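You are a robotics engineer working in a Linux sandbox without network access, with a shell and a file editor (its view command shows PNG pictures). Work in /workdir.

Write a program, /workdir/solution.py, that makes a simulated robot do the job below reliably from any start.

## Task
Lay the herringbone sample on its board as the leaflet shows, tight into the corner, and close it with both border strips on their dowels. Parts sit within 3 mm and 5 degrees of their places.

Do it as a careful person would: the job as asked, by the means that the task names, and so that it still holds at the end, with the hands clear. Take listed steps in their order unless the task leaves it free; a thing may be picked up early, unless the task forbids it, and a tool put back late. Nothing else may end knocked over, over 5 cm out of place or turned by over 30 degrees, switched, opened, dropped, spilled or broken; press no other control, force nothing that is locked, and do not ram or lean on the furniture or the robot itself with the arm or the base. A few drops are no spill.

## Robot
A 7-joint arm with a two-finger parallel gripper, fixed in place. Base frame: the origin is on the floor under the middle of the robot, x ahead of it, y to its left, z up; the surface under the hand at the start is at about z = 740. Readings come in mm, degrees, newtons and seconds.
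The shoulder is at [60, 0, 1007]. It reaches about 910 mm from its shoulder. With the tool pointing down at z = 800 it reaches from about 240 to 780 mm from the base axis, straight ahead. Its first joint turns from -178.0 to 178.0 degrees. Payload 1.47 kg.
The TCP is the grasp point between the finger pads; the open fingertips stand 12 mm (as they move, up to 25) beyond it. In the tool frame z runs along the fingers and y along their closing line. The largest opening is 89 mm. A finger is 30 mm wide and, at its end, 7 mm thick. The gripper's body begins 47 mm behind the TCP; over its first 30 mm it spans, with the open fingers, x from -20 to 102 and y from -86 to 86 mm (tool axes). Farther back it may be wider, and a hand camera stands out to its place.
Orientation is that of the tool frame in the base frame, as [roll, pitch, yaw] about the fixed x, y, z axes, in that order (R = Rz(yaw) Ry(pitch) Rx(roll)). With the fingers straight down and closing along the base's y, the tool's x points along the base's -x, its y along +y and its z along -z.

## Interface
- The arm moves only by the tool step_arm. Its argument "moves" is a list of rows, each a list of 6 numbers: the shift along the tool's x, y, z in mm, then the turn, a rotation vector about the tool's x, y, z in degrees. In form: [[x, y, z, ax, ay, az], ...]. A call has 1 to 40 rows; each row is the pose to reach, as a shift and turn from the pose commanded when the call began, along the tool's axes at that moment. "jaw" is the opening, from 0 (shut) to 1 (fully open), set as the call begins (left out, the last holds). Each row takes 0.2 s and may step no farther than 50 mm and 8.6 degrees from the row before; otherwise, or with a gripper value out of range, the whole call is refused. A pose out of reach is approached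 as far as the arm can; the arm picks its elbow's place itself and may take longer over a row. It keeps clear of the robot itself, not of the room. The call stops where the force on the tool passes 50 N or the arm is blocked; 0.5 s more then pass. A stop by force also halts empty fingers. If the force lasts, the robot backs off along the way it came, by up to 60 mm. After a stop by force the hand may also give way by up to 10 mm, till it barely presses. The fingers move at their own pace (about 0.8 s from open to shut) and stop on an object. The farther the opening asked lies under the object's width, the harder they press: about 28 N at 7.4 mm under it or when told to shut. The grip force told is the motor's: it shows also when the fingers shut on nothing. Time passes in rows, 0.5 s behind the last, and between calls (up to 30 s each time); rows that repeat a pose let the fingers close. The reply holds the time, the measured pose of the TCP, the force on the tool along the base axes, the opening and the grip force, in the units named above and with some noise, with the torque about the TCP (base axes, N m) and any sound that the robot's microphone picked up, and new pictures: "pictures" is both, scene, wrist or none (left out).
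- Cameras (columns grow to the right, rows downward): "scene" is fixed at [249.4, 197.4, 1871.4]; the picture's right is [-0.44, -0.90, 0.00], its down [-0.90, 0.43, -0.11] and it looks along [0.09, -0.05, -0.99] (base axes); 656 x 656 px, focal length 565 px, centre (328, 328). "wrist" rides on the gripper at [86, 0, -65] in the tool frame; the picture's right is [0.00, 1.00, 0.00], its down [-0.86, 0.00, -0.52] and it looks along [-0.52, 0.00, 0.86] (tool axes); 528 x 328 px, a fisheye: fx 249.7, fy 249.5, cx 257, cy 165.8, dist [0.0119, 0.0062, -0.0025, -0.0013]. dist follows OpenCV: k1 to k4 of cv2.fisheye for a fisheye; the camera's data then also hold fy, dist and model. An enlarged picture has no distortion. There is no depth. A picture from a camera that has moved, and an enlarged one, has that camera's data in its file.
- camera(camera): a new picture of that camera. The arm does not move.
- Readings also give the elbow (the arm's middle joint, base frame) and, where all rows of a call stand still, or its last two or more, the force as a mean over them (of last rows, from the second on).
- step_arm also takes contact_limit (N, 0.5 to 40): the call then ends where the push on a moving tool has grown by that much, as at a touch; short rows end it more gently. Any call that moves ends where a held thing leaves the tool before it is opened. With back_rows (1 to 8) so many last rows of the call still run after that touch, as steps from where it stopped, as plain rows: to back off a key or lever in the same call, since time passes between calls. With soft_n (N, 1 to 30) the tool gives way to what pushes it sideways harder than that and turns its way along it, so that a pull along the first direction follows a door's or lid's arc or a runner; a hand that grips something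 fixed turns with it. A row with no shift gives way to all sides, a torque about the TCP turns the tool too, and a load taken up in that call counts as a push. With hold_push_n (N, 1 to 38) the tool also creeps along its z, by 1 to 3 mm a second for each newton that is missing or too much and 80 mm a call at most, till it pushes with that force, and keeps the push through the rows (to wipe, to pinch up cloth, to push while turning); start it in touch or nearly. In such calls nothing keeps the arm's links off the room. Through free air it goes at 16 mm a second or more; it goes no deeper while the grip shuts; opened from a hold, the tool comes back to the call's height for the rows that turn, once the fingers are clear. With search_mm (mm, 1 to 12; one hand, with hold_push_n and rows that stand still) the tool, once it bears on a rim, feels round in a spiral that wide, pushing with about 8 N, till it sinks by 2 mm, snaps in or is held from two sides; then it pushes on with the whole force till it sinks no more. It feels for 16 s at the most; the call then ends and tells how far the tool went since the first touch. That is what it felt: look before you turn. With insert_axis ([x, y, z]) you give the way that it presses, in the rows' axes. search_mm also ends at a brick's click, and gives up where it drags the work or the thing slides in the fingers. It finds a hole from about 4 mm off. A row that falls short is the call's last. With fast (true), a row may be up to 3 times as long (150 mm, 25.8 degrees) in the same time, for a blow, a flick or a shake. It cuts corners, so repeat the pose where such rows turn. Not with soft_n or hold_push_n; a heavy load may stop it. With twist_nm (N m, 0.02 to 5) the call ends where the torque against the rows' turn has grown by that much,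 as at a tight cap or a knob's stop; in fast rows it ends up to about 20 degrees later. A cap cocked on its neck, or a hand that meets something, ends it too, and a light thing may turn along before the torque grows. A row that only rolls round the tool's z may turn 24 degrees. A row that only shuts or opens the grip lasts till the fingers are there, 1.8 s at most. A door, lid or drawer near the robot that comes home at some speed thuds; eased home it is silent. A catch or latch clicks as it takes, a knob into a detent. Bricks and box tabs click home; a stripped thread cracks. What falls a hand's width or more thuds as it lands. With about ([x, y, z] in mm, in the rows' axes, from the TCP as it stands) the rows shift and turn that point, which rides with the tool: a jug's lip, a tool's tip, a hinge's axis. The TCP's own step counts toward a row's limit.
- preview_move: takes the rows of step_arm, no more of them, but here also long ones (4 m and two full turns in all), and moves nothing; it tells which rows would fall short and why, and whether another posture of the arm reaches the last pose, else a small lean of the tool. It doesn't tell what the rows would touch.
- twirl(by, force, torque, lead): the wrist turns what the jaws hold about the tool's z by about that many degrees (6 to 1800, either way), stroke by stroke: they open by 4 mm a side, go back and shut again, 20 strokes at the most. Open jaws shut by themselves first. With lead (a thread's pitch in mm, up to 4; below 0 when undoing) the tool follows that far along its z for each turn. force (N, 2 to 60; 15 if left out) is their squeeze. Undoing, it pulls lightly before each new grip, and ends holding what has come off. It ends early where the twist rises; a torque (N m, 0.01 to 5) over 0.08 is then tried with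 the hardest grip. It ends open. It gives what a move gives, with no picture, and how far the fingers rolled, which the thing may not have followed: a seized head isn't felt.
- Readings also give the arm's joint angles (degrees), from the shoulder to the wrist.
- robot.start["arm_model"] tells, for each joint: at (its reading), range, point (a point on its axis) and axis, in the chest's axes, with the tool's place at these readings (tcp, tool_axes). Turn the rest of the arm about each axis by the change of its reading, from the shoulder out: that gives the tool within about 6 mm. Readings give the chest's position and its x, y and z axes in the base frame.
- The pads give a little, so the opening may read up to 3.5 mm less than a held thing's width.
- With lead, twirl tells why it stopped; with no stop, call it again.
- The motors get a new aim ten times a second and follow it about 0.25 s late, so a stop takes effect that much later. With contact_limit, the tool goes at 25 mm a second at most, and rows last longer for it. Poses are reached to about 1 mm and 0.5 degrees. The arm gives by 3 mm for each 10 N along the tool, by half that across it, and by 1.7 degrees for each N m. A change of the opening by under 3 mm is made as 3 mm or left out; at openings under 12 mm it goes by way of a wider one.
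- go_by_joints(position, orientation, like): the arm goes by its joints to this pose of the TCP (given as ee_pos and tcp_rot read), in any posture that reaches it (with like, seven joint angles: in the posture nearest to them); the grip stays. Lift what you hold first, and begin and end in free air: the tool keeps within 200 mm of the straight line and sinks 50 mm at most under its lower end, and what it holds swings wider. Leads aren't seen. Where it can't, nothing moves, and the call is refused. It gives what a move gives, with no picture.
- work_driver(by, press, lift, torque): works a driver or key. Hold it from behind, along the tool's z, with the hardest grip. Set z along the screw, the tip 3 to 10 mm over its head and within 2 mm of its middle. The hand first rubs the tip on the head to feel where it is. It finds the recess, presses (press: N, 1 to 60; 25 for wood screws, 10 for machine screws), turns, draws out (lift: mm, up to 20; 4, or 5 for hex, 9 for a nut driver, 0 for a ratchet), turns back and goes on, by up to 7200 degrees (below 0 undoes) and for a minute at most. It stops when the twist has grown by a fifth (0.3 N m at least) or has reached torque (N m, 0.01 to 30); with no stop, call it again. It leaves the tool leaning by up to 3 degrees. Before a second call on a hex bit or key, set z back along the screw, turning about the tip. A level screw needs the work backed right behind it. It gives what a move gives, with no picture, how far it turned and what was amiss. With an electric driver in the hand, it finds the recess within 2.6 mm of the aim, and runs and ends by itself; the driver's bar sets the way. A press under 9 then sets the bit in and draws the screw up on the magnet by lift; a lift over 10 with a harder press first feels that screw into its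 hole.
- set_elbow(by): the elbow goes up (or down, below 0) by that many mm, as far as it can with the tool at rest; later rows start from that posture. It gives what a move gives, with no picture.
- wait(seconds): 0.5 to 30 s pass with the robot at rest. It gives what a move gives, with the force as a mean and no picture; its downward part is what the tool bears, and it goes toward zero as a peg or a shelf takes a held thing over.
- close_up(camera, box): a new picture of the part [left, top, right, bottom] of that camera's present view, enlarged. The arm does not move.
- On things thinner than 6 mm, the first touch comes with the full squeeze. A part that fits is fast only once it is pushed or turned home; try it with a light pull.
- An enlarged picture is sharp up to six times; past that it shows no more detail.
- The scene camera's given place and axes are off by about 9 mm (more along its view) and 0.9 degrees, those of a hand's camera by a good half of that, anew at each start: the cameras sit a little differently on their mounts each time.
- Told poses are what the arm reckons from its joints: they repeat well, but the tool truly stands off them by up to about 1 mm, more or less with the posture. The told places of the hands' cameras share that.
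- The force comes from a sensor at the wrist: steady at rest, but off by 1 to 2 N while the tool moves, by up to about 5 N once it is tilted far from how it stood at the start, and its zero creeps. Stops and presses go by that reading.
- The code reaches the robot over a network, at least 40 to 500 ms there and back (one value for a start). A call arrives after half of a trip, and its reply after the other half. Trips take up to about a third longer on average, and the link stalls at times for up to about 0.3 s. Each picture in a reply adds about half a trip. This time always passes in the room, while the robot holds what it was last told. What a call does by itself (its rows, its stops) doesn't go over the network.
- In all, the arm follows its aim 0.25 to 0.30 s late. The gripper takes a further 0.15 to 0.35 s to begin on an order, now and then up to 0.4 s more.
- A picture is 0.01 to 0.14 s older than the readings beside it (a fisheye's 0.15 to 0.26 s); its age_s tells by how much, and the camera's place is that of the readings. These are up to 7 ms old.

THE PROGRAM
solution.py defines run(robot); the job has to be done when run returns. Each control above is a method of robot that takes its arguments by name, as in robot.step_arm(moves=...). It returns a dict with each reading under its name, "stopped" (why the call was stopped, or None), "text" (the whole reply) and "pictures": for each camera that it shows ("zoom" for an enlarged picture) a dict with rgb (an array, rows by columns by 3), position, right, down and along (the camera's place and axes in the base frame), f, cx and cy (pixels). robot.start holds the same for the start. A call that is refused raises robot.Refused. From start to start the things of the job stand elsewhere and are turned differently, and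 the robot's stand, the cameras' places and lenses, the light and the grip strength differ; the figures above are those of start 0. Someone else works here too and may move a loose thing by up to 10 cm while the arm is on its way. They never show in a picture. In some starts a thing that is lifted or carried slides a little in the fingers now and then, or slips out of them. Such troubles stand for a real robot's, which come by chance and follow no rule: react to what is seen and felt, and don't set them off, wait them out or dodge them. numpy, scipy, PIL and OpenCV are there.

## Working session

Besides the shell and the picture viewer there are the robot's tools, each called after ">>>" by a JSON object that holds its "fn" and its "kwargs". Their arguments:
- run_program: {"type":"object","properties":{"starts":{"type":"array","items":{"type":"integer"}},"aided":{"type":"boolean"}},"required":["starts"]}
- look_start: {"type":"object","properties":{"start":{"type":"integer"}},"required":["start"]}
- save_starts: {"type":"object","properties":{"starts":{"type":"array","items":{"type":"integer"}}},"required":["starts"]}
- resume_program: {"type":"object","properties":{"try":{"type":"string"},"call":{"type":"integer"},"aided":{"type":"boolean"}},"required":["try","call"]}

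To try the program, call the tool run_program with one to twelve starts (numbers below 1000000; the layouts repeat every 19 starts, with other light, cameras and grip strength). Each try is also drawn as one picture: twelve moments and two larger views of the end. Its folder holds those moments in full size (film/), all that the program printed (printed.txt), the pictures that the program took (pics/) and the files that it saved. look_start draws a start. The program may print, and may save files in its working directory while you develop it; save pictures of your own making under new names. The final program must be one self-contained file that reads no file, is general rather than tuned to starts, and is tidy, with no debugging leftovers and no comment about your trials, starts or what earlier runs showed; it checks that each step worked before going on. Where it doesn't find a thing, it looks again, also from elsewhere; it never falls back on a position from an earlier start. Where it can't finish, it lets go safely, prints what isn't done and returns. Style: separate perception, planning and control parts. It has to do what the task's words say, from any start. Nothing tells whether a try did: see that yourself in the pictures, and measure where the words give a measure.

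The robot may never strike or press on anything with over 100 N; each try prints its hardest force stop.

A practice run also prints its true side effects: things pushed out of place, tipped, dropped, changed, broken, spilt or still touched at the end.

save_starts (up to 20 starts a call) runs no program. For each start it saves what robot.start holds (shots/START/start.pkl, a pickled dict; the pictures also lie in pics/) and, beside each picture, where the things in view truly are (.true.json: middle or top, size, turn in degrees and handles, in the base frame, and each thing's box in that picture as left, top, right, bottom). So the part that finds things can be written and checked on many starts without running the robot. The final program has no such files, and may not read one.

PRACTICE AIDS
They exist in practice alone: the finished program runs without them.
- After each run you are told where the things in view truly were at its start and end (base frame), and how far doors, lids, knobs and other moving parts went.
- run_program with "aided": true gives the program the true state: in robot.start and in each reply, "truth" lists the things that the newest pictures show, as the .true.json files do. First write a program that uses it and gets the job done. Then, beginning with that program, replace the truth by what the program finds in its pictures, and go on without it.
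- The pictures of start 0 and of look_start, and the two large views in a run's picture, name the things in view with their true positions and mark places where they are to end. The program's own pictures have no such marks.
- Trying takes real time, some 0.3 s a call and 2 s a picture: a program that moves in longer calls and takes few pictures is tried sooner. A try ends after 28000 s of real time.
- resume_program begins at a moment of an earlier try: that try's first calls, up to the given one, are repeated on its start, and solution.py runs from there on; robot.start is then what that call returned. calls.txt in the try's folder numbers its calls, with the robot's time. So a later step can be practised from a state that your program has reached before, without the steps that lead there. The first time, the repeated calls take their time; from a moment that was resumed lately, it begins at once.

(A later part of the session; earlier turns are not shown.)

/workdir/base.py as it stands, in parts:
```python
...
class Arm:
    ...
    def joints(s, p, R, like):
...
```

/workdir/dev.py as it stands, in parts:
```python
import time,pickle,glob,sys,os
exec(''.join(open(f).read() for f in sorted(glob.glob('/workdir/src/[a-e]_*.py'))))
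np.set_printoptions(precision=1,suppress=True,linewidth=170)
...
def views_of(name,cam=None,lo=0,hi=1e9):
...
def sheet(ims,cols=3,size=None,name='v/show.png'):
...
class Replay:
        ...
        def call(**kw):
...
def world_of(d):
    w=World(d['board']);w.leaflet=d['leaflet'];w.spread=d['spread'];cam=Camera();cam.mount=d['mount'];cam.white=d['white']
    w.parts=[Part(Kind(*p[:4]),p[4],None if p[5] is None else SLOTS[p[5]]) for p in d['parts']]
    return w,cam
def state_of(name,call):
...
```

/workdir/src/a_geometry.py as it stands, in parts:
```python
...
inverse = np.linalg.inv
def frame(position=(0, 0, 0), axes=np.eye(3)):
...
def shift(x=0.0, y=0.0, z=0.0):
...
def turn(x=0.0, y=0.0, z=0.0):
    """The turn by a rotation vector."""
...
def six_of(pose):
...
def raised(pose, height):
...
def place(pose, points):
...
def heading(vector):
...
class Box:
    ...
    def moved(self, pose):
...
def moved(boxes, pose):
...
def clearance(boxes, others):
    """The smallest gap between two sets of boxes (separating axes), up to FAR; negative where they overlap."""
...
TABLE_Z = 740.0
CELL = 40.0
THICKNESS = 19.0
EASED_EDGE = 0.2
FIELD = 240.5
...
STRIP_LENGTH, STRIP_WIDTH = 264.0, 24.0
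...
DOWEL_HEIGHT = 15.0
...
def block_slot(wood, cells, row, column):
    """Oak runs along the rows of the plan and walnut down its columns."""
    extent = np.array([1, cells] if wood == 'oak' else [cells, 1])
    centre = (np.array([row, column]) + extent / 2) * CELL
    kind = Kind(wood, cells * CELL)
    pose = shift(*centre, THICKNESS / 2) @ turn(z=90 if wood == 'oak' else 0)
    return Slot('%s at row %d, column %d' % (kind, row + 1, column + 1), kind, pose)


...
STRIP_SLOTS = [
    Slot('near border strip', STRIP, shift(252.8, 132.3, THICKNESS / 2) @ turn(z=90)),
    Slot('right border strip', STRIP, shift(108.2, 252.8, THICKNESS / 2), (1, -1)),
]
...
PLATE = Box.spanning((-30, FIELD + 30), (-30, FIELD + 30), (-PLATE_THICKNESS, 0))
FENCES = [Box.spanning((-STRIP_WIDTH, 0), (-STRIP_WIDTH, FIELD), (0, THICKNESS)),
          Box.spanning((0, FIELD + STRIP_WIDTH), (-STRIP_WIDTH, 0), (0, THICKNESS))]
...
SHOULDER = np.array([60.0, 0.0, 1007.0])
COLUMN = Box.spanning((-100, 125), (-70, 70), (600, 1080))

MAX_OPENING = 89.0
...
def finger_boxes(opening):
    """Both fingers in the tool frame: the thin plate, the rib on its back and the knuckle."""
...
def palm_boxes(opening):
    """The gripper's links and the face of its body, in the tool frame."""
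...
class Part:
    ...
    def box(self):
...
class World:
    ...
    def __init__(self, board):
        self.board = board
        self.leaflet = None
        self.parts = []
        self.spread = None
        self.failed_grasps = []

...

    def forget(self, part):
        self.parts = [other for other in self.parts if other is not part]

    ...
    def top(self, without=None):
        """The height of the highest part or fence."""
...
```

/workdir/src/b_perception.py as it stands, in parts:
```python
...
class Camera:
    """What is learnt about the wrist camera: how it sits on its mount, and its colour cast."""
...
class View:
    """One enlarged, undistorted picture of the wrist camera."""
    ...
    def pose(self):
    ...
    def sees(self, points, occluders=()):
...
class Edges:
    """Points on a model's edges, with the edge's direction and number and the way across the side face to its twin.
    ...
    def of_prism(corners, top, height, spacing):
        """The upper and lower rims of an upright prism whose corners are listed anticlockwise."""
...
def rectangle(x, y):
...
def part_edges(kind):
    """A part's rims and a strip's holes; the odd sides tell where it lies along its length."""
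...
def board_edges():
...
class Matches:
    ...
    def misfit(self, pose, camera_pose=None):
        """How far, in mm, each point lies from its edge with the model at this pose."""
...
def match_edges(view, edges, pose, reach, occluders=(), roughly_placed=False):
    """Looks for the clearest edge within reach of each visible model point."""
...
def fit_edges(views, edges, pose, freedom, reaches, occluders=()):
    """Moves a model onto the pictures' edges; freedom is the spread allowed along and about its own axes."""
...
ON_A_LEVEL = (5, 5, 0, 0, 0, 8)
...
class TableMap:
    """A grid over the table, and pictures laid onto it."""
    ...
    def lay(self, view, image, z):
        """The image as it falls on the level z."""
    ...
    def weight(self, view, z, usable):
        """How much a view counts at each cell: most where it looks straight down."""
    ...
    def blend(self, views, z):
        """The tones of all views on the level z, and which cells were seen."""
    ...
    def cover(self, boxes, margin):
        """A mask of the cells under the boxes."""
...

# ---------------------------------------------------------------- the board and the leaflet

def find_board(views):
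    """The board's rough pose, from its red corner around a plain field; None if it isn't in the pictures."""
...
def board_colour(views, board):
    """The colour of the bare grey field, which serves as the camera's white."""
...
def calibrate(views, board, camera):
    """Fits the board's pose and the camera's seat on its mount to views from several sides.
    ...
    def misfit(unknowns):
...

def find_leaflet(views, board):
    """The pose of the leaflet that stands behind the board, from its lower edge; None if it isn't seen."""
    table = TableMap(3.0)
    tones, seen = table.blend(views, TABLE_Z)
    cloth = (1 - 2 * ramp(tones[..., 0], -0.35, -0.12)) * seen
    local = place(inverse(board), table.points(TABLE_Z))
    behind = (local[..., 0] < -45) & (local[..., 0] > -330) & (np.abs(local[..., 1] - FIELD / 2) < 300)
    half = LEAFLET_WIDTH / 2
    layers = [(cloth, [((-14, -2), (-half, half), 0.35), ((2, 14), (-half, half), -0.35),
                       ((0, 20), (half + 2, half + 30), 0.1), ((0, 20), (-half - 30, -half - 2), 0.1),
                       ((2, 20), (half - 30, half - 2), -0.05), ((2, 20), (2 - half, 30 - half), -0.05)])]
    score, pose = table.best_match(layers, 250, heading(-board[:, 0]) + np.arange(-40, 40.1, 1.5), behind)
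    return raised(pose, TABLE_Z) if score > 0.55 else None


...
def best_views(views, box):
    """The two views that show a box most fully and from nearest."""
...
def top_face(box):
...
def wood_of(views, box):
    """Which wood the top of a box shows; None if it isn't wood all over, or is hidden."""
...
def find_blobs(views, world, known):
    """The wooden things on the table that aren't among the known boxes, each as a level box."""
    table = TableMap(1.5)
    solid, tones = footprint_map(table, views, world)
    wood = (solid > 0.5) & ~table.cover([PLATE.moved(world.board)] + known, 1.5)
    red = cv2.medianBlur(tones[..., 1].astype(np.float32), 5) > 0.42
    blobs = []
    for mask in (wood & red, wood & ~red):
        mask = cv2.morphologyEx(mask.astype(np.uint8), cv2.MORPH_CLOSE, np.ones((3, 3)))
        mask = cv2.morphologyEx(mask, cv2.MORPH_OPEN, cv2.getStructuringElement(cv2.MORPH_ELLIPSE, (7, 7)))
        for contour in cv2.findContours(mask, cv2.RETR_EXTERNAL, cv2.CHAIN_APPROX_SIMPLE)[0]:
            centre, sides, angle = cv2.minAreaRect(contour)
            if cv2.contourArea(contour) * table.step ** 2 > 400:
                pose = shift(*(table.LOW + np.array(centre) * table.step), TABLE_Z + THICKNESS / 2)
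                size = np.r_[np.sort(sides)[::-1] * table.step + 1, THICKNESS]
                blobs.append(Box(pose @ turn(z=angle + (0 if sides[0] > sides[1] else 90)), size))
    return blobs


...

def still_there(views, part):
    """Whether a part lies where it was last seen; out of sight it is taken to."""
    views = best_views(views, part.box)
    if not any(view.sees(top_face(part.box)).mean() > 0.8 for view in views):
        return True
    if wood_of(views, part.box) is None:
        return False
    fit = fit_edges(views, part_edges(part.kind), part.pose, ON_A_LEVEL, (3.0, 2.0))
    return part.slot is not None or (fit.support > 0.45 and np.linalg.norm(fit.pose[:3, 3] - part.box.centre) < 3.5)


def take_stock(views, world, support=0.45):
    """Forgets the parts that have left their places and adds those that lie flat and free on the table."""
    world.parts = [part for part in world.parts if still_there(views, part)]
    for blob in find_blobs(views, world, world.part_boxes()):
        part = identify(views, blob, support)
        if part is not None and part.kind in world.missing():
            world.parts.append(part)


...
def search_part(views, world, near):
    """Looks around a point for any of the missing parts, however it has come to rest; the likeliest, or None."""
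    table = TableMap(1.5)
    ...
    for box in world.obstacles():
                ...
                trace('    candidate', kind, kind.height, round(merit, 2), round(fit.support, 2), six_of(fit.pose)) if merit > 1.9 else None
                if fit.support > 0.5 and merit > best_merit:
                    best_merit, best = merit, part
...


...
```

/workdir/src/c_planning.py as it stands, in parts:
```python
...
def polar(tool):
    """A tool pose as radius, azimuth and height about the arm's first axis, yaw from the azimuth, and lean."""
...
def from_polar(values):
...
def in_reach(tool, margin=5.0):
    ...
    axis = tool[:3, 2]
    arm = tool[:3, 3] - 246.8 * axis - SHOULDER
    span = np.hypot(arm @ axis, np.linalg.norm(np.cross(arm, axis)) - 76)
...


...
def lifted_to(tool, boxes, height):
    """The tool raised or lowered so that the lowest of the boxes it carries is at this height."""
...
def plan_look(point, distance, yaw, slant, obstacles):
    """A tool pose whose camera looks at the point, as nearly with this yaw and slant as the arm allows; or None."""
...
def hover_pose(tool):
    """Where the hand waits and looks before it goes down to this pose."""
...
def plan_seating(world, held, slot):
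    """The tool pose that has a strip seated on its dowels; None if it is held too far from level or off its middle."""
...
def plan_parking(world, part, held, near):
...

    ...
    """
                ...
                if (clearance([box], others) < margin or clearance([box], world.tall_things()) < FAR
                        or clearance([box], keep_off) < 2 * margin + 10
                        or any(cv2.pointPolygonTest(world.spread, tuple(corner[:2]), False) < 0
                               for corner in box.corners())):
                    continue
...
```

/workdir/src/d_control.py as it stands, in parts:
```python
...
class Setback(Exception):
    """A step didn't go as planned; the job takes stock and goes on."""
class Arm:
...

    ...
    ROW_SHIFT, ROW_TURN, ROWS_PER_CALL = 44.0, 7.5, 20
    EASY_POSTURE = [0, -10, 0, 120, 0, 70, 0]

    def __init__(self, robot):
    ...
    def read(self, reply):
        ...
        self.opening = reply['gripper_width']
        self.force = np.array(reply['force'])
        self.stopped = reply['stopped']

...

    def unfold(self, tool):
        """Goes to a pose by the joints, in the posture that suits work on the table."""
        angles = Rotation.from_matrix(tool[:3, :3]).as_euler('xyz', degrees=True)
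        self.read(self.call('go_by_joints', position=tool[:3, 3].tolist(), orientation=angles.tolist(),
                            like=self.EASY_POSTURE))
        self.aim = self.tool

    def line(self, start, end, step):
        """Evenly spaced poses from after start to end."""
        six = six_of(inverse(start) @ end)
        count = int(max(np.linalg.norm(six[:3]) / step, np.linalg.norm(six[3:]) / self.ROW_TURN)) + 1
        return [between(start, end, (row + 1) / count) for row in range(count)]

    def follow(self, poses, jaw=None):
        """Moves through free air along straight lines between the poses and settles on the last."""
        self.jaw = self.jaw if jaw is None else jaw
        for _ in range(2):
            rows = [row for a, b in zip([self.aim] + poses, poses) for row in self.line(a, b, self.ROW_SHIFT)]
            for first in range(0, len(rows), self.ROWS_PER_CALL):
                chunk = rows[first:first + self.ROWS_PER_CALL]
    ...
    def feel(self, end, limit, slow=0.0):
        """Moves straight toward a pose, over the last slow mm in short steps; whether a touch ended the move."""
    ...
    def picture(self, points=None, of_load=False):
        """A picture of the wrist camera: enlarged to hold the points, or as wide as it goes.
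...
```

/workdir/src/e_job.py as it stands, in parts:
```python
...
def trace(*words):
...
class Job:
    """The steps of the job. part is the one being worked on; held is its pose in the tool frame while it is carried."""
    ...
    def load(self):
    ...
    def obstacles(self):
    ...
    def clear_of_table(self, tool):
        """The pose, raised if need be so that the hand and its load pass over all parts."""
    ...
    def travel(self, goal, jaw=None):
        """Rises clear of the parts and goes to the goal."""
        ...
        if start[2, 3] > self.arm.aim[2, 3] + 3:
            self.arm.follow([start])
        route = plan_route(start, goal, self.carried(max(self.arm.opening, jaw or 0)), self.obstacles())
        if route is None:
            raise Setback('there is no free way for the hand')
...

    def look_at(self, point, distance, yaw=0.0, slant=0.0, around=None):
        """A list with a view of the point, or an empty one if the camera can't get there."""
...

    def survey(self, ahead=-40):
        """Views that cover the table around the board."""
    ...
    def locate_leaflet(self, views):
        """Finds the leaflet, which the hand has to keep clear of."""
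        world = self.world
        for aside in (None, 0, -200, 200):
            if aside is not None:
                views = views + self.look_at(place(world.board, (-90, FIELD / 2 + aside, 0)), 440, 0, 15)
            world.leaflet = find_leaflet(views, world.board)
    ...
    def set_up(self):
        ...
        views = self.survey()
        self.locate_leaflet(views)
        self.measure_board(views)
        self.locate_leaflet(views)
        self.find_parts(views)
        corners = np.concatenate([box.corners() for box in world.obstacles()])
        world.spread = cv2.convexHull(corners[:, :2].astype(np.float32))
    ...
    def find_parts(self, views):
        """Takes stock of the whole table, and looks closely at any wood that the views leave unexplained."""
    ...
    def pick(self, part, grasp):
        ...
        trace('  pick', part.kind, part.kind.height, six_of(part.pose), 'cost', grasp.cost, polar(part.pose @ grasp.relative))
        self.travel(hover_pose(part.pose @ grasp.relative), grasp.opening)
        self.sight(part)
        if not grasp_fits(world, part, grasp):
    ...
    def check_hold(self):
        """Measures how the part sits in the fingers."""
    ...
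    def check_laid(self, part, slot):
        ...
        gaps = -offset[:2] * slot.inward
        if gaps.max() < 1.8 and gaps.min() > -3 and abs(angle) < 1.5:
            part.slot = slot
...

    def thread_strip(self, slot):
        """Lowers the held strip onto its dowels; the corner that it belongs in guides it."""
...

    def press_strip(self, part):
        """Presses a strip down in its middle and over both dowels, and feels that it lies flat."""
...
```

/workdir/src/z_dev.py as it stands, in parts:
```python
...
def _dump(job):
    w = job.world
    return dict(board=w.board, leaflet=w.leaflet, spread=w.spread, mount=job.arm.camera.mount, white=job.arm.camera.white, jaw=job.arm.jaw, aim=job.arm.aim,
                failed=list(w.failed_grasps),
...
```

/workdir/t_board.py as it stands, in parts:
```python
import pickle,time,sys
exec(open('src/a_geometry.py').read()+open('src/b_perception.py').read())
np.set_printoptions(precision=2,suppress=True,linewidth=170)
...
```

```bash
cd /workdir && mkdir -p modes && cat > modes/elbow.py <<'EOF'
def _mode(robot):
    job = Job(robot); arm = job.arm
    def show(tag, r): print(tag, r['time'], r['ee_pos'], r['tcp_rot'], r['joint angles'], r['elbow'], r['stopped'])
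    def last(): return robot.log[-1][2] if robot.log[-1][0] != 'close_up' else robot.log[-2][2]
    job.set_up()
    for spot in ((487, 227), (300, -330), (650, 330), (290, 60), (560, -300), (300, 450), (600, 0)):
        for yaw in (-70, 0, 70):
            t = plan_look(np.r_[spot, 759], 290, heading(np.r_[spot, 0] - SHOULDER) + yaw, -20, job.obstacles())
            job.travel(t)
        show('looked', last())
        r = robot.set_elbow(by=300); show('  elbow', r); arm.read(r)
    print(r['text'][:600])
    az = polar(arm.tool)[1]
    job.travel(from_polar([430, az, 960, 0, 0, 0])); show('high', last())
    r = robot.go_by_joints(position=arm.tool[:3, 3].tolist(), orientation=last()['tcp_rot'], like=[az, -10, 0, 120, 0, 70, 0]); show('joints', r)
_MODE = _mode
EOF
./build.sh mode modes/elbow.py
```

```text
1912 solution.py
```

>>> {"fn": "run_program", "kwargs": {"starts": [0], "aided": true}}

```text
start 0: the program ran to its end; ended at 162 s after 58 calls; force stops 0; side effects: none; picture: runs/018_start0/film.png
truly, at the start (base frame, mm): long oak block middle [303.0, 451.0, 749.0], turned -78.0 degrees; square walnut block middle [655.0, -148.0, 749.0], turned -81.0 degrees; long walnut block middle [292.0, -330.0, 749.0], turned 58.0 degrees; long oak block middle [378.0, 414.0, 749.0], turned -88.0 degrees; square oak block middle [283.0, 65.0, 749.0], turned -174.0 degrees; short walnut block middle [457.0, -178.0, 749.0], turned -8.0 degrees; long walnut block middle [379.0, -366.0, 749.0], turned -91.0 degrees; long oak block middle [489.0, 428.0, 749.0], turned -110.0 degrees; short oak block middle [290.0, 221.0, 749.0], turned 95.0 degrees; long walnut block middle [454.0, -281.0, 749.0], turned 83.0 degrees; long walnut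 block middle [518.0, -355.0, 749.0], turned -89.0 degrees; long oak block middle [488.0, 228.0, 749.0], turned -152.0 degrees; short walnut block middle [320.0, -191.0, 749.0], turned -59.0 degrees; short oak block middle [648.0, 331.0, 749.0], turned 108.0 degrees; square walnut block middle [651.0, -284.0, 749.0], turned 137.0 degrees; square oak block middle [327.0, 305.0, 749.0], turned 16.0 degrees
truly, at the end (base frame, mm): long oak block middle [303.0, 451.0, 749.0], turned -78.0 degrees; square walnut block middle [655.0, -148.0, 749.0], turned -81.0 degrees; long walnut block middle [292.0, -330.0, 749.0], turned 58.0 degrees; long oak block middle [378.0, 414.0, 749.0], turned -88.0 degrees; square oak block middle [283.0, 65.0, 749.0], turned -174.0 degrees; short walnut block middle [457.0, -178.0, 749.0], turned -8.0 degrees; long walnut block middle [379.0, -366.0, 749.0], turned -91.0 degrees; long oak block middle [489.0, 428.0, 749.0], turned -110.0 degrees; short oak block middle [290.0, 221.0, 749.0], turned 95.0 degrees; long walnut block middle [454.0, -281.0, 749.0], turned 83.0 degrees; long walnut block middle [518.0, -355.0, 749.0], turned -89.0 degrees; long oak block middle [488.0, 228.0, 749.0], turned -152.0 degrees; short walnut block middle [320.0, -191.0, 749.0], turned -59.0 degrees; short oak block middle [648.0, 331.0, 749.0], turned 108.0 degrees; square walnut block middle [651.0, -284.0, 749.0], turned 137.0 degrees; square oak block middle [327.0, 305.0, 749.0], turned 16.0 degrees
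looked 59.6 [482.6, 254.1, 950.7] [-179.9, -11.1, 97.9] [6.6, 3.1, 20.5, 117.7, 11.4, 56.4, -76.9] [122.0, 25.9, 1296.9] None
  elbow 60.6 [482.9, 254.0, 950.9] [-179.9, -11.1, 97.9] [6.6, 3.1, 20.5, 117.7, 11.3, 56.4, -76.8] [122.0, 25.9, 1296.9] None
looked 76.1 [325.5, -323.0, 951.2] [-179.8, -11.3, 15.9] [-23.8, -13.2, -30.2, 133.2, 4.9, 54.5, -72.2] [29.2, -15.1, 1302.9] None
  elbow 77.1 [325.5, -323.0, 951.1] [-179.8, -11.3, 15.8] [-23.9, -13.2, -30.1, 133.2, 4.9, 54.5, -72.1] [29.2, -15.1, 1302.9] None
looked 91.9 [646.1, 356.7, 950.8] [-179.9, -10.8, 99.2] [13.5, 47.4, 27.9, 56.0, -10.5, 76.0, -64.6] [295.1, 81.0, 1170.9] None
  elbow 93.2 [645.7, 357.0, 950.9] [-180.0, -10.9, 99.2] [20.2, 45.3, 14.5, 56.5, -0.1, 75.2, -69.0] [284.0, 97.0, 1177.1] None
looked 105.5 [292.9, 87.4, 951.1] [179.8, -11.1, 84.7] [42.8, -56.7, -26.9, 160.4, -13.9, 67.6, -54.0] [-85.0, -166.0, 1207.0] None
  elbow 106.8 [292.8, 87.4, 950.8] [179.9, -11.1, 84.6] [19.9, -51.0, -7.3, 160.7, 5.1, 66.1, -71.4] [-121.0, -73.3, 1232.1] None
looked 124.8 [580.9, -282.9, 951.2] [-180.0, -11.1, 39.1] [-47.6, 22.5, 18.6, 93.0, 3.9, 61.8, -71.4] [178.9, -105.2, 1259.0] None
  elbow 125.8 [581.0, -282.9, 951.2] [-180.0, -11.1, 39.0] [-47.6, 22.5, 18.5, 93.0, 3.9, 61.7, -71.4] [178.9, -105.2, 1259.0] None
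looked 141.3 [282.3, 470.2, 951.5] [179.7, -11.1, 131.9] [0.9, 16.0, 64.8, 112.0, -5.2, 56.5, -65.0] [162.1, 49.1, 1282.0] None
  elbow 142.6 [282.5, 470.3, 951.3] [179.9, -11.2, 131.9] [11.4, 12.0, 52.6, 111.9, 1.0, 56.5, -69.3] [142.0, 59.1, 1287.1] None
looked 156.2 [609.8, 26.0, 950.9] [179.8, -11.2, 70.2] [-21.8, 14.2, 22.8, 104.6, 5.9, 58.4, -73.0] [178.1, -25.0, 1279.0] None
  elbow 157.2 [609.8, 26.0, 950.9] [179.8, -11.2, 70.1] [-21.8, 14.2, 22.7, 104.6, 5.9, 58.3, -72.9] [178.1, -25.0, 1279.0] None
time: 157.2
ee_pos: [609.8, 26.0, 950.9]
tcp_rot: [179.8, -11.2, 70.1]
force: [-0.2, 0.2, -0.2]
ft_torque: [-0.02, -0.03, 0.0]
gripper_width: 88.9
grip_force: 0.1
joint angles: [-21.8, 14.2, 22.7, 104.6, 5.9, 58.3, -72.9]
elbow: [178.1, -25.0, 1279.0]
out of reach, approached as far as the arm can: row 1
chest position: [-0.0, -0.0, 1006.9]
chest axes: [[1.0, 0.0, 0.0], [0.0, 1.0, 0.0], [0.0, 0.0, 1.0]]
high 160.5 [489.5, 21.0, 959.7] [179.8, -0.2, 2.5] [-18.7, -7.6, 20.8, 126.0, 2.9, 61.0, -2.0] [76.0, 13.9, 1304.1] None
joints 161.8 [489.2, 20.9, 959.7] [179.8, -0.1, 2.6] [-0.6, -7.1, 3.3, 126.0, 0.3, 60.9, 0.0] [76.0, 3.2, 1303.9] None
calls 58 cpu 8
```

```bash
cd /workdir && cat > t2.py <<'EOF'
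from dev import *
np.set_printoptions(precision=2,suppress=True,linewidth=170)
data=[]
for name in ('017_start1','017_start0','018_start0','016_start0'):
    try: w,cam=state_of(name,25)
    except Exception: 
        w,cam=world_of(pickle.load(open('s016.pkl','rb')))
        if name!='016_start0': continue
    V,cam=views_of(name,cam,0,21)
    V=list(V.values());V=V[:1]+V[2:5]+V[6:9]
    def model(p):
        fo,fx,fy,pl,px,py=p
        fences=[(-fo,-fo),(fx,-fo),(fx,0),(0,0),(0,fy),(-fo,fy)]
        return Edges.of_prism(fences,19,19,5.),Edges.of_prism(rectangle((-pl,px),(-pl,py)),0,12,5.)
    out=[]
    for E in model((24,264.5,240.5,30,270.5,270.5)):
        res={}
        for v in V:
            e=E[E.side>=0]
            m=match_edges(v,E,w.board,2.0,moved(FENCES,w.board))
            # signed outward offset
            for s in set(m.side)-{-1}:
                t=E.tangents[E.side==s][0];n=np.cross(t,(0,0,1));k=m.side==s
                a=m.misfit(w.board)[k];b=m.misfit(w.board@shift(*n))[k]
                res.setdefault(s,[]).extend(-a/(b-a))
        out.append({int(s):(round(float(np.median(r)),2),len(r)) for s,r in sorted(res.items())})
    print(name,six_of(w.board),six_of(cam.mount));print('  fence',out[0]);print('  plate',out[1])
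EOF
python3 t2.py; python3 -c "
import json;d=json.load(open('/workdir/shots/0/pics/'+[f for f in __import__('os').listdir('/workdir/shots/0/pics') if 'scene.true' in f][0]));print(str(d)[:700])"
```

```text
017_start0 [ 574.56  150.64  752.     -0.     -0.   -179.97] [-2.59 -0.58  9.36  0.32 -0.15 -0.35]
  fence {0: (0.09, 310), 1: (0.5, 32), 2: (0.05, 187), 3: (0.12, 206), 4: (-0.03, 32), 5: (-0.06, 330)}
  plate {0: (0.07, 120), 1: (-0.1, 314), 2: (0.0, 312), 3: (-0.07, 131)}
016_start0 [574.67 150.71 752.     0.     0.   179.98] [-2.4  -0.97  9.11  0.26 -0.19 -0.3 ]
  fence {0: (-0.02, 307), 1: (0.82, 35), 2: (-0.24, 188), 3: (0.09, 224), 4: (0.24, 30), 5: (0.04, 327)}
  plate {0: (-0.02, 119), 1: (-0.04, 314), 2: (0.07, 311), 3: (-0.12, 131)}
{'time_s': 0.0, 'things': [{'name': 'long oak block', 'centre': [303.0, 451.0, 749.0], 'size': [120.0, 40.0, 19.0], 'yaw': -78.0, 'tilt': 0, 'foot_top_z': [740.0, 759.0], 'box': [177, 393, 238, 445]}, {'name': 'square walnut block', 'centre': [655.0, -148.0, 749.0], 'size': [40.0, 40.0, 19.0], 'yaw': -81.0, 'tilt': 0, 'foot_top_z': [740.0, 759.0], 'box': [383, 127, 410, 155]}, {'name': 'long walnut block', 'centre': [292.0, -330.0, 749.0], 'size': [120.0, 40.0, 19.0], 'yaw': 58.0, 'tilt': 0, 'foot_top_z': [740.0, 759.0], 'box': [524, 242, 587, 269]}, {'name': 'long oak block', 'centre': [378.0, 414.0, 749.0], 'size': [120.0, 40.0, 19.0], 'yaw': -88.0, 'tilt': 0, 'foot_top_z': [740.0, 759.0],
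```

```bash
cd /workdir && cat > t2.py <<'EOF'
import dev
from dev import *
np.set_printoptions(precision=2,suppress=True,linewidth=170)
for name in ('017_start1','017_start0','018_start0'):
    w,cam=state_of(name if name[:3]=='017' else '017_start0',100)
    V,cam=views_of(name,cam,0,21)
    V=list(V.values());V=sorted(V[:6],key=lambda v:np.linalg.norm(v.eye-w.middle))[:3]+V[6:9]
    for F in (239.5,240.5,241.3,242,243):
        dev.FIELD=F
        fit=calibrate(V,w.board,cam)
        ms=[match_edges(v,board_edges(),fit.pose,1.5,moved(FENCES,fit.pose)) for v in V]
        e=np.concatenate([m.misfit(fit.pose) for m in ms])
        print(name,F,fit.pose[:2,3],six_of(cam.mount),round(fit.support,3),round(float(np.mean(np.log1p((e/.4)**2))),4))
EOF
python3 t2.py; grep hold runs/017_start1/trace.txt | head -17 | awk '{print}' | cut -c1-60
```

```text
017_start1 239.5 [574.96 150.65] [ 0.77 -1.27  0.33 -0.24 -0.42  0.02] 0.84 0.7606
017_start1 240.5 [575.37 151.18] [ 0.6  -1.71 -0.71 -0.3  -0.42  0.02] 0.859 0.7139
017_start1 241.3 [575.74 151.56] [ 0.58 -2.04 -1.58 -0.35 -0.43  0.03] 0.859 0.7958
017_start1 242 [576.09 151.89] [ 0.56 -2.38 -2.37 -0.39 -0.45  0.05] 0.843 0.8754
017_start1 243 [576.53 152.34] [ 0.45 -2.83 -3.37 -0.45 -0.46  0.06] 0.828 0.9842
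017_start0 239.5 [574.09 150.14] [-2.16 -0.32 10.42  0.35 -0.2  -0.32] 0.833 0.7186
017_start0 240.5 [574.49 150.73] [-2.49 -0.56  9.29  0.32 -0.16 -0.35] 0.857 0.6743
017_start0 241.3 [574.8  151.23] [-2.54 -0.79  8.4   0.29 -0.16 -0.37] 0.868 0.6903
017_start0 242 [575.07 151.67] [-2.56 -0.98  7.57  0.26 -0.17 -0.4 ] 0.864 0.7398
017_start0 243 [575.49 152.29] [-2.75 -1.23  6.33  0.23 -0.16 -0.42] 0.825 0.8337
018_start0 239.5 [574.13 150.14] [-2.15 -0.68 10.35  0.29 -0.2  -0.29] 0.846 0.6859
018_start0 240.5 [574.52 150.73] [-2.26 -0.95  9.28  0.25 -0.2  -0.31] 0.865 0.6632
018_start0 241.3 [574.81 151.2 ] [-2.53 -1.15  8.35  0.22 -0.17 -0.33] 0.862 0.7018
018_start0 242 [575.08 151.62] [-2.65 -1.29  7.51  0.2  -0.16 -0.36] 0.857 0.757
018_start0 243 [575.48 152.26] [-2.95 -1.56  6.3   0.16 -0.14 -0.37] 0.853 0.8173
[86]   hold [-0.3 -0.3 -1.  -0.2  0.3  0.2] 0.89
[126]   hold [-0.8 -0.6 -0.5 -0.  -0.5 -0.1] 0.96
[155]   hold [ 0.9 -0.9 -1.7  0.1  0.1 -0.1] 0.97
[184]   hold [ 0.  -0.4 -0.9  0.1  0.7 -0.1] 0.92
[213]   hold [-1.2  0.  -0.2 -0.  -0.2 -0. ] 0.92
[244]   hold [ 0.4 -0.3 -0.3  0.  -0.2  0.1] 0.95
[273]   hold [ 2.  -0.1 -1.6  0.  -0.7 -0.1] 0.93
[304]   hold [-0.5 -0.2 -0.7  0.   0.5 -0.1] 0.88
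[333]   hold [-0.7 -0.6 -0.5  0.2  0.4 -0.2] 0.93
[366]   hold [ 0.1  0.  -0.2 -0.1 -0.4  0.1] 0.96
[396]   hold [ 0.2  0.1 -0.6  0.  -0.2 -0.1] 0.95
[429]   hold [-2.4  0.1 -0.2  0.   0.  -0. ] 0.92
[459]   hold [ 0.3  0.1 -0.5 -0.  -0.6  0.1] 0.93
[488]   hold [ 1.9 -0.2 -0.5  0.1 -0.2  0.2] 0.98
[518]   hold [ 0.6  0.   0.2 -0.1 -2.   0.2] 0.92
[548]   hold [ 1.6 -0.2 -1.8 -0.  -0.5  0.1] 0.94
[583]   hold [ 0.4 -0.5  1.1  0.  -0.3 -0.1] 0.95
```

```bash
cd /workdir && cat > ed.py <<'EOF'
A,B,C,D,E=('/workdir/src/'+n+'.py' for n in ('a_geometry','b_perception','c_planning','d_control','e_job'))
def sub(path, old, new, count=1):
    s=open(path).read()
    assert s.count(old)>=1, (path, old)
    open(path,'w').write(s.replace(old,new,count))
def span(path,a,b,new):
    s=open(path).read();i=s.index(a);j=s.index(b,i) if b else len(s)
    open(path,'w').write(s[:i]+new+s[j:])
EOF
python3 - <<'EOF'
from ed import *
sub(A,"shift(252.8, 132.3, THICKNESS / 2)","shift(253.3, 133.0, THICKNESS / 2)")
sub(A,"shift(108.2, 252.8, THICKNESS / 2)","shift(108.6, 253.4, THICKNESS / 2)")
sub(A,'''    centre = (np.array([row, column]) + extent / 2) * CELL
''','''    centre = (np.array([row, column]) + extent / 2) * (CELL - UNDERSIZE)
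''')
sub(A,"THICKNESS = 19.0\n","UNDERSIZE = 0.25\nTHICKNESS = 19.0\n")
sub(A,'''        self.leaflet = None
        self.parts = []
        self.spread = None
''','''        self.table = None
        self.leaflet = None
        self.parts = []
''')
sub(A,'''    def forget(self, part):''','''    def on_table(self, points, margin=0.0):
        """Whether all the points lie this far inside the outline of the table's top."""
        return all(cv2.pointPolygonTest(self.table, (float(x), float(y)), True) >= margin for x, y, _ in points)

    def forget(self, part):''')

sub(B,'''# ---------------------------------------------------------------- the board and the leaflet
''','''# ---------------------------------------------------------------- the board, the table and the leaflet
''')
sub(B,'''def find_leaflet(''','''def find_table(views, board):
    """The outline of the table's top: the hull of the ground that has the colour seen around the board."""
    table = TableMap(3.0)
    tones, seen = table.blend(views, TABLE_Z)
    plate = [PLATE.moved(board)]
    around = table.cover(plate, 60) & ~table.cover(plate, 20) & seen
    alike = (np.linalg.norm(tones[..., :2] - np.median(tones[around][:, :2], axis=0), axis=2) < 0.25) & seen
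    alike = cv2.morphologyEx(alike.astype(np.uint8), cv2.MORPH_OPEN, np.ones((4, 4)))
    labels = cv2.connectedComponents(alike | table.cover(plate, 40))[1]
    rows, columns = np.nonzero(labels == labels[table.cover(plate, 0)][0])
    return cv2.convexHull((np.column_stack([columns, rows]) * table.step + table.LOW).astype(np.float32))


def find_leaflet(''')
sub(B,'''            if cv2.contourArea(contour) * table.step ** 2 > 400:
                pose = shift(*(table.LOW + np.array(centre) * table.step), TABLE_Z + THICKNESS / 2)
''','''            pose = shift(*(table.LOW + np.array(centre) * table.step), TABLE_Z + THICKNESS / 2)
            if cv2.contourArea(contour) * table.step ** 2 > 400 and world.on_table([pose[:3, 3]], 5):
''')
span(B,'def still_there(','def take_stock(','''def still_there(views, part):
    """Whether a part lies where it was last seen; it is taken to unless a view from above shows otherwise."""
    rays = {view: view.eye - part.box.centre for view in views}
    views = best_views([view for view, ray in rays.items() if ray[2] > 1.2 * np.hypot(*ray[:2])
                        and view.sees(top_face(part.box)).mean() > 0.8], part.box)
    if not views:
        return True
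    fit = fit_edges(views, part_edges(part.kind), part.pose, ON_A_LEVEL, (3.0, 2.0))
    in_place = fit.support > 0.45 and np.linalg.norm(fit.pose[:3, 3] - part.box.centre) < 3.5
    wooden = wood_of(views, part.box) is not None
    return (in_place or wooden) if part.slot is not None else (in_place and wooden)


''')
sub(B,"if fit.support > 0.5 and merit > best_merit:","if fit.support > 0.5 and merit > best_merit and world.on_table([part.box.centre]):")

sub(C,'''                        or clearance([box], keep_off) < 2 * margin + 10
                        or any(cv2.pointPolygonTest(world.spread, tuple(corner[:2]), False) < 0
                               for corner in box.corners())):''','''                        or clearance([box], keep_off) < 2 * margin + 10 or not world.on_table(box.corners(), 45)):''')

sub(D,'''        self.force = np.array(reply['force'])
''','''        self.force, self.torque = np.array(reply['force']), np.array(reply['ft_torque'])
        self.elbow, self.joints = np.array(reply['elbow']), reply['joint angles']
''')
span(D,'    def unfold(','    def line(','''    def unfold(self, tool):
        """Goes to a pose by the joints, in the posture that suits work on the table."""
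        angles = Rotation.from_matrix(tool[:3, :3]).as_euler('xyz', degrees=True)
        self.read(self.call('go_by_joints', position=tool[:3, 3].tolist(), orientation=angles.tolist(),
                            like=[polar(tool)[1], -10, 0, 120, 0, 70, 0]))
        self.aim = self.tool

    def raise_elbow(self):
        """Brings the elbow, which wanders sideways move by move, back above the arm."""
        wrist = place(self.tool, (0, 0, -WRIST_TO_TCP)) - SHOULDER
        if abs(place(turn(z=-heading(wrist)), self.elbow - SHOULDER)[1]) > 90:
            self.read(self.call('set_elbow', by=300))

    @property
    def twisted(self):
        """Whether the first and third joints have wound against each other toward their limits."""
        return abs(self.joints[2]) > 100

''')
sub(D,"    EASY_POSTURE = [0, -10, 0, 120, 0, 70, 0]\n","")
sub(C,"arm = tool[:3, 3] - 246.8 * axis - SHOULDER","arm = tool[:3, 3] - WRIST_TO_TCP * axis - SHOULDER")
sub(A,"COLUMN = Box","WRIST_TO_TCP = 246.8\nCOLUMN = Box")

sub(E,'''            self.arm.follow([start])
        route =''','''            self.arm.follow([start])
        self.arm.raise_elbow()
        route =''')
span(E,'    def look_at(','    def survey(','''    def untwist(self):
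        if self.arm.twisted:
            self.travel(from_polar((400, polar(self.arm.tool)[1], TABLE_Z + 280, 0, 0, 0)))
            self.arm.unfold(self.arm.aim)

    def look_at(self, point, distance, yaw=0.0, slant=0.0, around=None):
        """A list with a view of the point, or an empty one if the camera can't get there."""
        tool = plan_look(point, distance, yaw, slant, self.obstacles())
        if tool is None:
            return []
        try:
            self.untwist()
            self.travel(tool, MAX_OPENING)
        except Setback as setback:
            print('Leaving out a view: %s.' % setback)
            return []
        return [self.arm.picture(around)]

''')
sub(E,'''        self.locate_leaflet(views)
        self.find_parts(views)
        corners = np.concatenate([box.corners() for box in world.obstacles()])
        world.spread = cv2.convexHull(corners[:, :2].astype(np.float32))
''','''        self.locate_leaflet(views)
        world.table = find_table(views, world.board)
        self.find_parts(views)
''')
sub(E,'''        self.travel(hover_pose(part.pose @ grasp.relative), grasp.opening)
''','''        self.untwist()
        self.travel(hover_pose(part.pose @ grasp.relative), grasp.opening)
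''')
sub(E,"if gaps.max() < 1.8 and gaps.min() > -3 and abs(angle) < 1.5:","if gaps.max() < 2.2 and gaps.min() > -5 and abs(angle) < 1.5:")
span(E,'    def thread_strip(','    def press_strip(','''    def lower_strip(self, tool, clear):
        """Lowers the held strip toward the seated pose as far as the fingers can go; whether the dowels went in.

        It first sinks to just above the dowels a little way off, where its end is clear of the neighbour.
        """
        arm = self.arm
        above = raised(tool, DOWEL_HEIGHT + 2)
        beside = shift(*clear) @ above
        arm.follow([raised(beside, 8)])
        if arm.feel(beside, 4):
            return False
        arm.follow(arm.line(beside, above, 2.0))
        trace('  above', six_of(inverse(above) @ arm.tool), arm.force, arm.torque * 10)
        torque = arm.torque
        deepest = lifted_to(tool, finger_boxes(STRIP_WIDTH), self.world.board[2, 3] + THICKNESS + 0.7)
        for depth in (raised(tool, DOWEL_HEIGHT - 4), deepest):
            touched = arm.feel(depth, 10, slow=10)
            trace('  seat', touched, six_of(inverse(tool) @ arm.tool), arm.force, (arm.torque - torque) * 10)
            if touched or abs((arm.torque - torque) @ tool[:3, 1]) > 0.2:
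                return False
        return True

    def thread_strip(self, slot):
        """Feels for the dowels with the held strip, first at its place and then in a ring around it."""
        arm, world = self.arm, self.world
        outward = -world.board[:3, :2] * slot.inward
        for offset in ((0, 0), (1.3, 1.3), (-1.8, 0.4), (0.4, -1.8), (2.5, -0.6), (-0.6, 2.5), (-1.6, -1.6)):
            tool = plan_seating(world, self.held, slot)
            if tool is None:
                break
            if self.lower_strip(shift(*outward @ offset) @ tool, outward @ (3, 3)):
                return
            arm.follow([self.clear_of_table(arm.aim)])
            self.check_hold()
        raise Setback('the %s would not go onto its dowels' % slot.name)

''')
EOF
sed -i 's/spread=w.spread/table=w.table/; s/w.spread = d\[.spread.\]/w.table = d.get("table", d.get("spread"))/' src/z_dev.py
sed -i "s/w.spread=d\['spread'\]/w.table=d.get('table',d.get('spread'))/" dev.py
cat > t2.py <<'EOF'
from dev import *
ims=[]
for s in (100,101,102,103,104,105,106,107,108,12):
    d=pickle.load(open(glob.glob('runs/007_start%d/data.pkl'%s)[0],'rb'))
    if s==100: print(type(d), d.keys() if isinstance(d,dict) else len(d))
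    break
print({k:(type(v),len(v)) for k,v in d.items()}); print({k:type(v) for k,v in d['views'][0].items()})
EOF
python3 t2.py; head -20 t_ident.py
```

```text
<class 'dict'> dict_keys(['views', 'truth'])
{'views': (<class 'list'>, 11), 'truth': (<class 'list'>, 16)}
{'position': <class 'numpy.ndarray'>, 'right': <class 'numpy.ndarray'>, 'down': <class 'numpy.ndarray'>, 'along': <class 'numpy.ndarray'>, 'f': <class 'float'>, 'cx': <class 'float'>, 'cy': <class 'float'>, 'age_s': <class 'float'>, 'rgb': <class 'numpy.ndarray'>, 'P': <class 'numpy.ndarray'>, 'R': <class 'numpy.ndarray'>, 'truth': <class 'list'>, 'tag': <class 'str'>, 'w': <class 'float'>, 'q': <class 'list'>}
from t_board import *
S=pickle.load(open('cal.pkl','rb'))
def all_edges(kind,spacing=4.0):
    x,y,z=kind.size/2; c=[(-x,-y),(x,-y),(x,y),(-x,y)]
    return Edges.of_lines(ring(c,z)+ring(c,-z),spacing)
def ground(view,box):
    x,y,z=box.size/2+14
    pts=Edges.of_lines(ring([(-x,-y),(x,-y),(x,y),(-x,y)],-THICKNESS/2),5).points
    p=place(box.pose,pts);p=p[view.sees(p,[box])]
    t=sample(view.tones(),view.project(p)[0]); t=t[t[:,0]<-0.2]
    return np.median(t[:,2]) if len(t)>5 else np.nan
rows=[];err={0:[],1:[]};junk=[]
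for s in (100,101,102,103,104,105,106,107,108):
    d,cam,V=load(s);b,cam.mount,cam.white,leaf,blobs=S[s]
    T=d['truth']
    for pose,size in blobs:
        box=Box(pose,size)
        t=min(T,key=lambda t:np.linalg.norm(np.array(t['centre'][:2])-pose[:2,3]))
        dist=np.linalg.norm(np.array(t['centre'][:2])-pose[:2,3])
        L=min((40,80,120,264),key=lambda l:abs(l+2-size[0]));kind=STRIP if L==264 else Kind('oak',L)
```

```bash
cd /workdir && cat > t2.py <<'EOF'
from dev import *
ims=[]
for s in (100,101,102,103,104,105,106,107,108,12):
    d=pickle.load(open('runs/007_start%d/data.pkl'%s,'rb'));cam=Camera()
    V=[View(p,cam,moved(finger_boxes(p['w'])+palm_boxes(p['w']),frame(p['P'],p['R']))) for p in d['views'] if p['tag'] in('survey','board')]
    b=find_board(V);cam.white=board_colour(V,b)
    hull=find_table(V,b);T=TableMap(3.);ws=[T.weight(v,740,v.open_area) for v in V]
    im=sum(T.lay(v,v.rgb,740)*w[...,None] for v,w in zip(V,ws))/(sum(ws)[...,None]+1e-9)
    im=np.clip(im*1.5,0,255).astype(np.uint8).copy()
    cv2.polylines(im,[((hull[:,0]-T.LOW)/3).astype(np.int32)],True,(255,255,0),2);ims.append(im)
sheet(ims,5)
EOF
python3 t2.py && ./build.sh resume 017_start1 575
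```

```text
1947 solution.py
```

View /workdir/v/show.png

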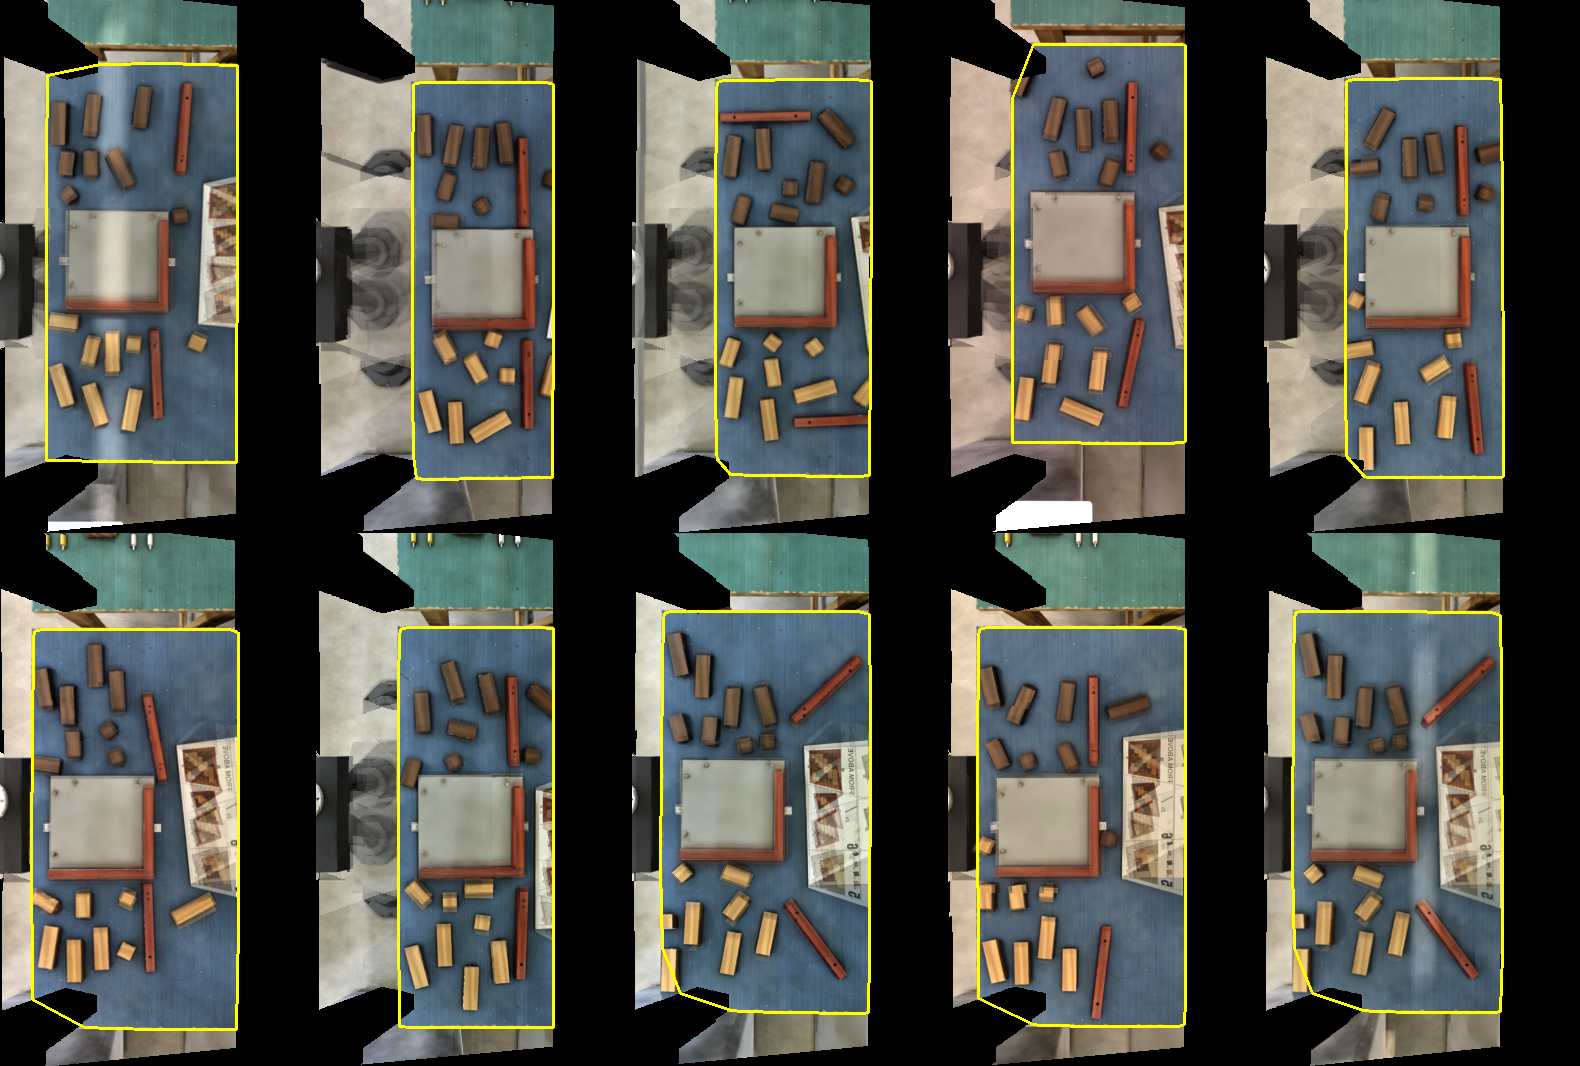

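```bash
cd /workdir && python3 - <<'EOF'
from ed import *
span(B,'def find_table(','def find_leaflet(','''def find_table(views, world):
    """The corners of the table's top: around what is known of it and the ground of the colour seen at the board."""
    table = TableMap(3.0)
    tones, seen = table.blend(views, TABLE_Z)
    plate = [PLATE.moved(world.board)]
    around = table.cover(plate, 60) & ~table.cover(plate, 20) & seen
    if not around.any():
        return world.table
    alike = (np.linalg.norm(tones[..., :2] - np.median(tones[around][:, :2], axis=0), axis=2) < 0.25) & seen
    alike = cv2.morphologyEx(alike.astype(np.uint8), cv2.MORPH_OPEN, np.ones((4, 4)))
    labels = cv2.connectedComponents(alike | table.cover(plate, 40))[1]
    points = table.points(TABLE_Z)[labels == labels[table.cover(plate, 0)][0]][:, :2]
    return cv2.boxPoints(cv2.minAreaRect(np.r_[points, world.table].astype(np.float32)))


''')
sub(B,"world.on_table([pose[:3, 3]], 5)","world.on_table([pose[:3, 3]])")
sub(A,"self.table = None","self.table = np.empty((0, 2), np.float32)")
sub(E,"        world.table = find_table(views, world.board)\n        self.find_parts","        self.find_parts")
sub(E,'''        world = self.world
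        take_stock(views, world)
''','''        world = self.world
        world.table = find_table(views, world)
        take_stock(views, world)
''')
EOF
sed -i 's/hull=find_table(V,b)/hull=find_table(V,World(b))[:,None]/' t2.py; python3 t2.py; ./build.sh resume 017_start1 575; sed -n 573,577p runs/017_start1/calls.txt | cut -c1-150
```

```text
1949 solution.py
573 1061.3 s step_arm
574 1062.8 s step_arm
575 1063.0 s close_up
576 1067.8 s step_arm
577 1067.9 s close_up
```

>>> {"fn": "resume_program", "kwargs": {"try": "017_start1", "call": 574}}

```text
start 1: the program ran to its end; ended at 1612 s after 238 calls; force stops 0; side effects: none; picture: runs/019_start1/film.png
truly, at the start (base frame, mm): long oak block middle [288.0, 385.0, 749.0], turned -62.0 degrees; square walnut block middle [273.0, -69.0, 749.0], turned 122.0 degrees; long walnut block middle [303.0, -360.0, 749.0], turned -84.0 degrees; long oak block middle [383.0, 463.0, 749.0], turned -96.0 degrees; square oak block middle [653.0, 432.0, 749.0], turned 87.0 degrees; short walnut block middle [318.0, -233.0, 749.0], turned 140.0 degrees; long walnut block middle [393.0, -401.0, 749.0], turned -80.0 degrees; long oak block middle [452.0, 389.0, 749.0], turned -94.0 degrees; short oak block middle [295.0, 250.0, 749.0], turned -92.0 degrees; long walnut block middle [463.0, -357.0, 749.0], turned 90.0 degrees; long walnut block middle [544.0, -385.0, 749.0], turned -112.0 degrees; long oak block middle [528.0, 438.0, 749.0], turned -83.0 degrees; short walnut block middle [478.0, -171.0, 749.0], turned 180.0 degrees; short oak block middle [422.0, 253.0, 749.0], turned -177.0 degrees; square walnut block middle [387.0, -153.0, 749.0], turned 99.0 degrees; square oak block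 middle [639.0, 173.0, 749.0], turned 9.0 degrees
truly, at the end (base frame, mm): long oak block middle [476.0, 11.0, 761.0], turned -90.0 degrees; square walnut block middle [357.0, -28.0, 761.0], turned 90.0 degrees; long walnut block middle [476.0, 131.0, 761.0], turned 0.0 degrees; long oak block middle [556.0, 91.0, 761.0], turned -90.0 degrees; square oak block middle [357.0, -67.0, 761.0], turned 90.0 degrees; short walnut block middle [377.0, 12.0, 761.0], turned -180.0 degrees; long walnut block middle [436.0, 91.0, 761.0], turned 0.0 degrees; long oak block middle [516.0, 51.0, 761.0], turned -90.0 degrees; short oak block middle [357.0, 111.0, 761.0], turned -90.0 degrees; long walnut block middle [396.0, 51.0, 761.0], turned -180.0 degrees; long walnut block middle [515.0, -68.0, 761.0], turned 0.0 degrees; long oak block middle [436.0, -28.0, 761.0], turned 90.0 degrees; short walnut block middle [536.0, -28.0, 761.0], turned 180.0 degrees; short oak block middle [397.0, -48.0, 761.0], turned 90.0 degrees; square walnut block middle [556.0, 11.0, 761.0], turned 180.0 degrees; square oak block middle [397.0, 131.0, 761.0], turned 0.0 degrees
Taking stock again: the right border strip is not in its place.
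Not finished: the right border strip would not go into its place.
calls 238 cpu 90
```

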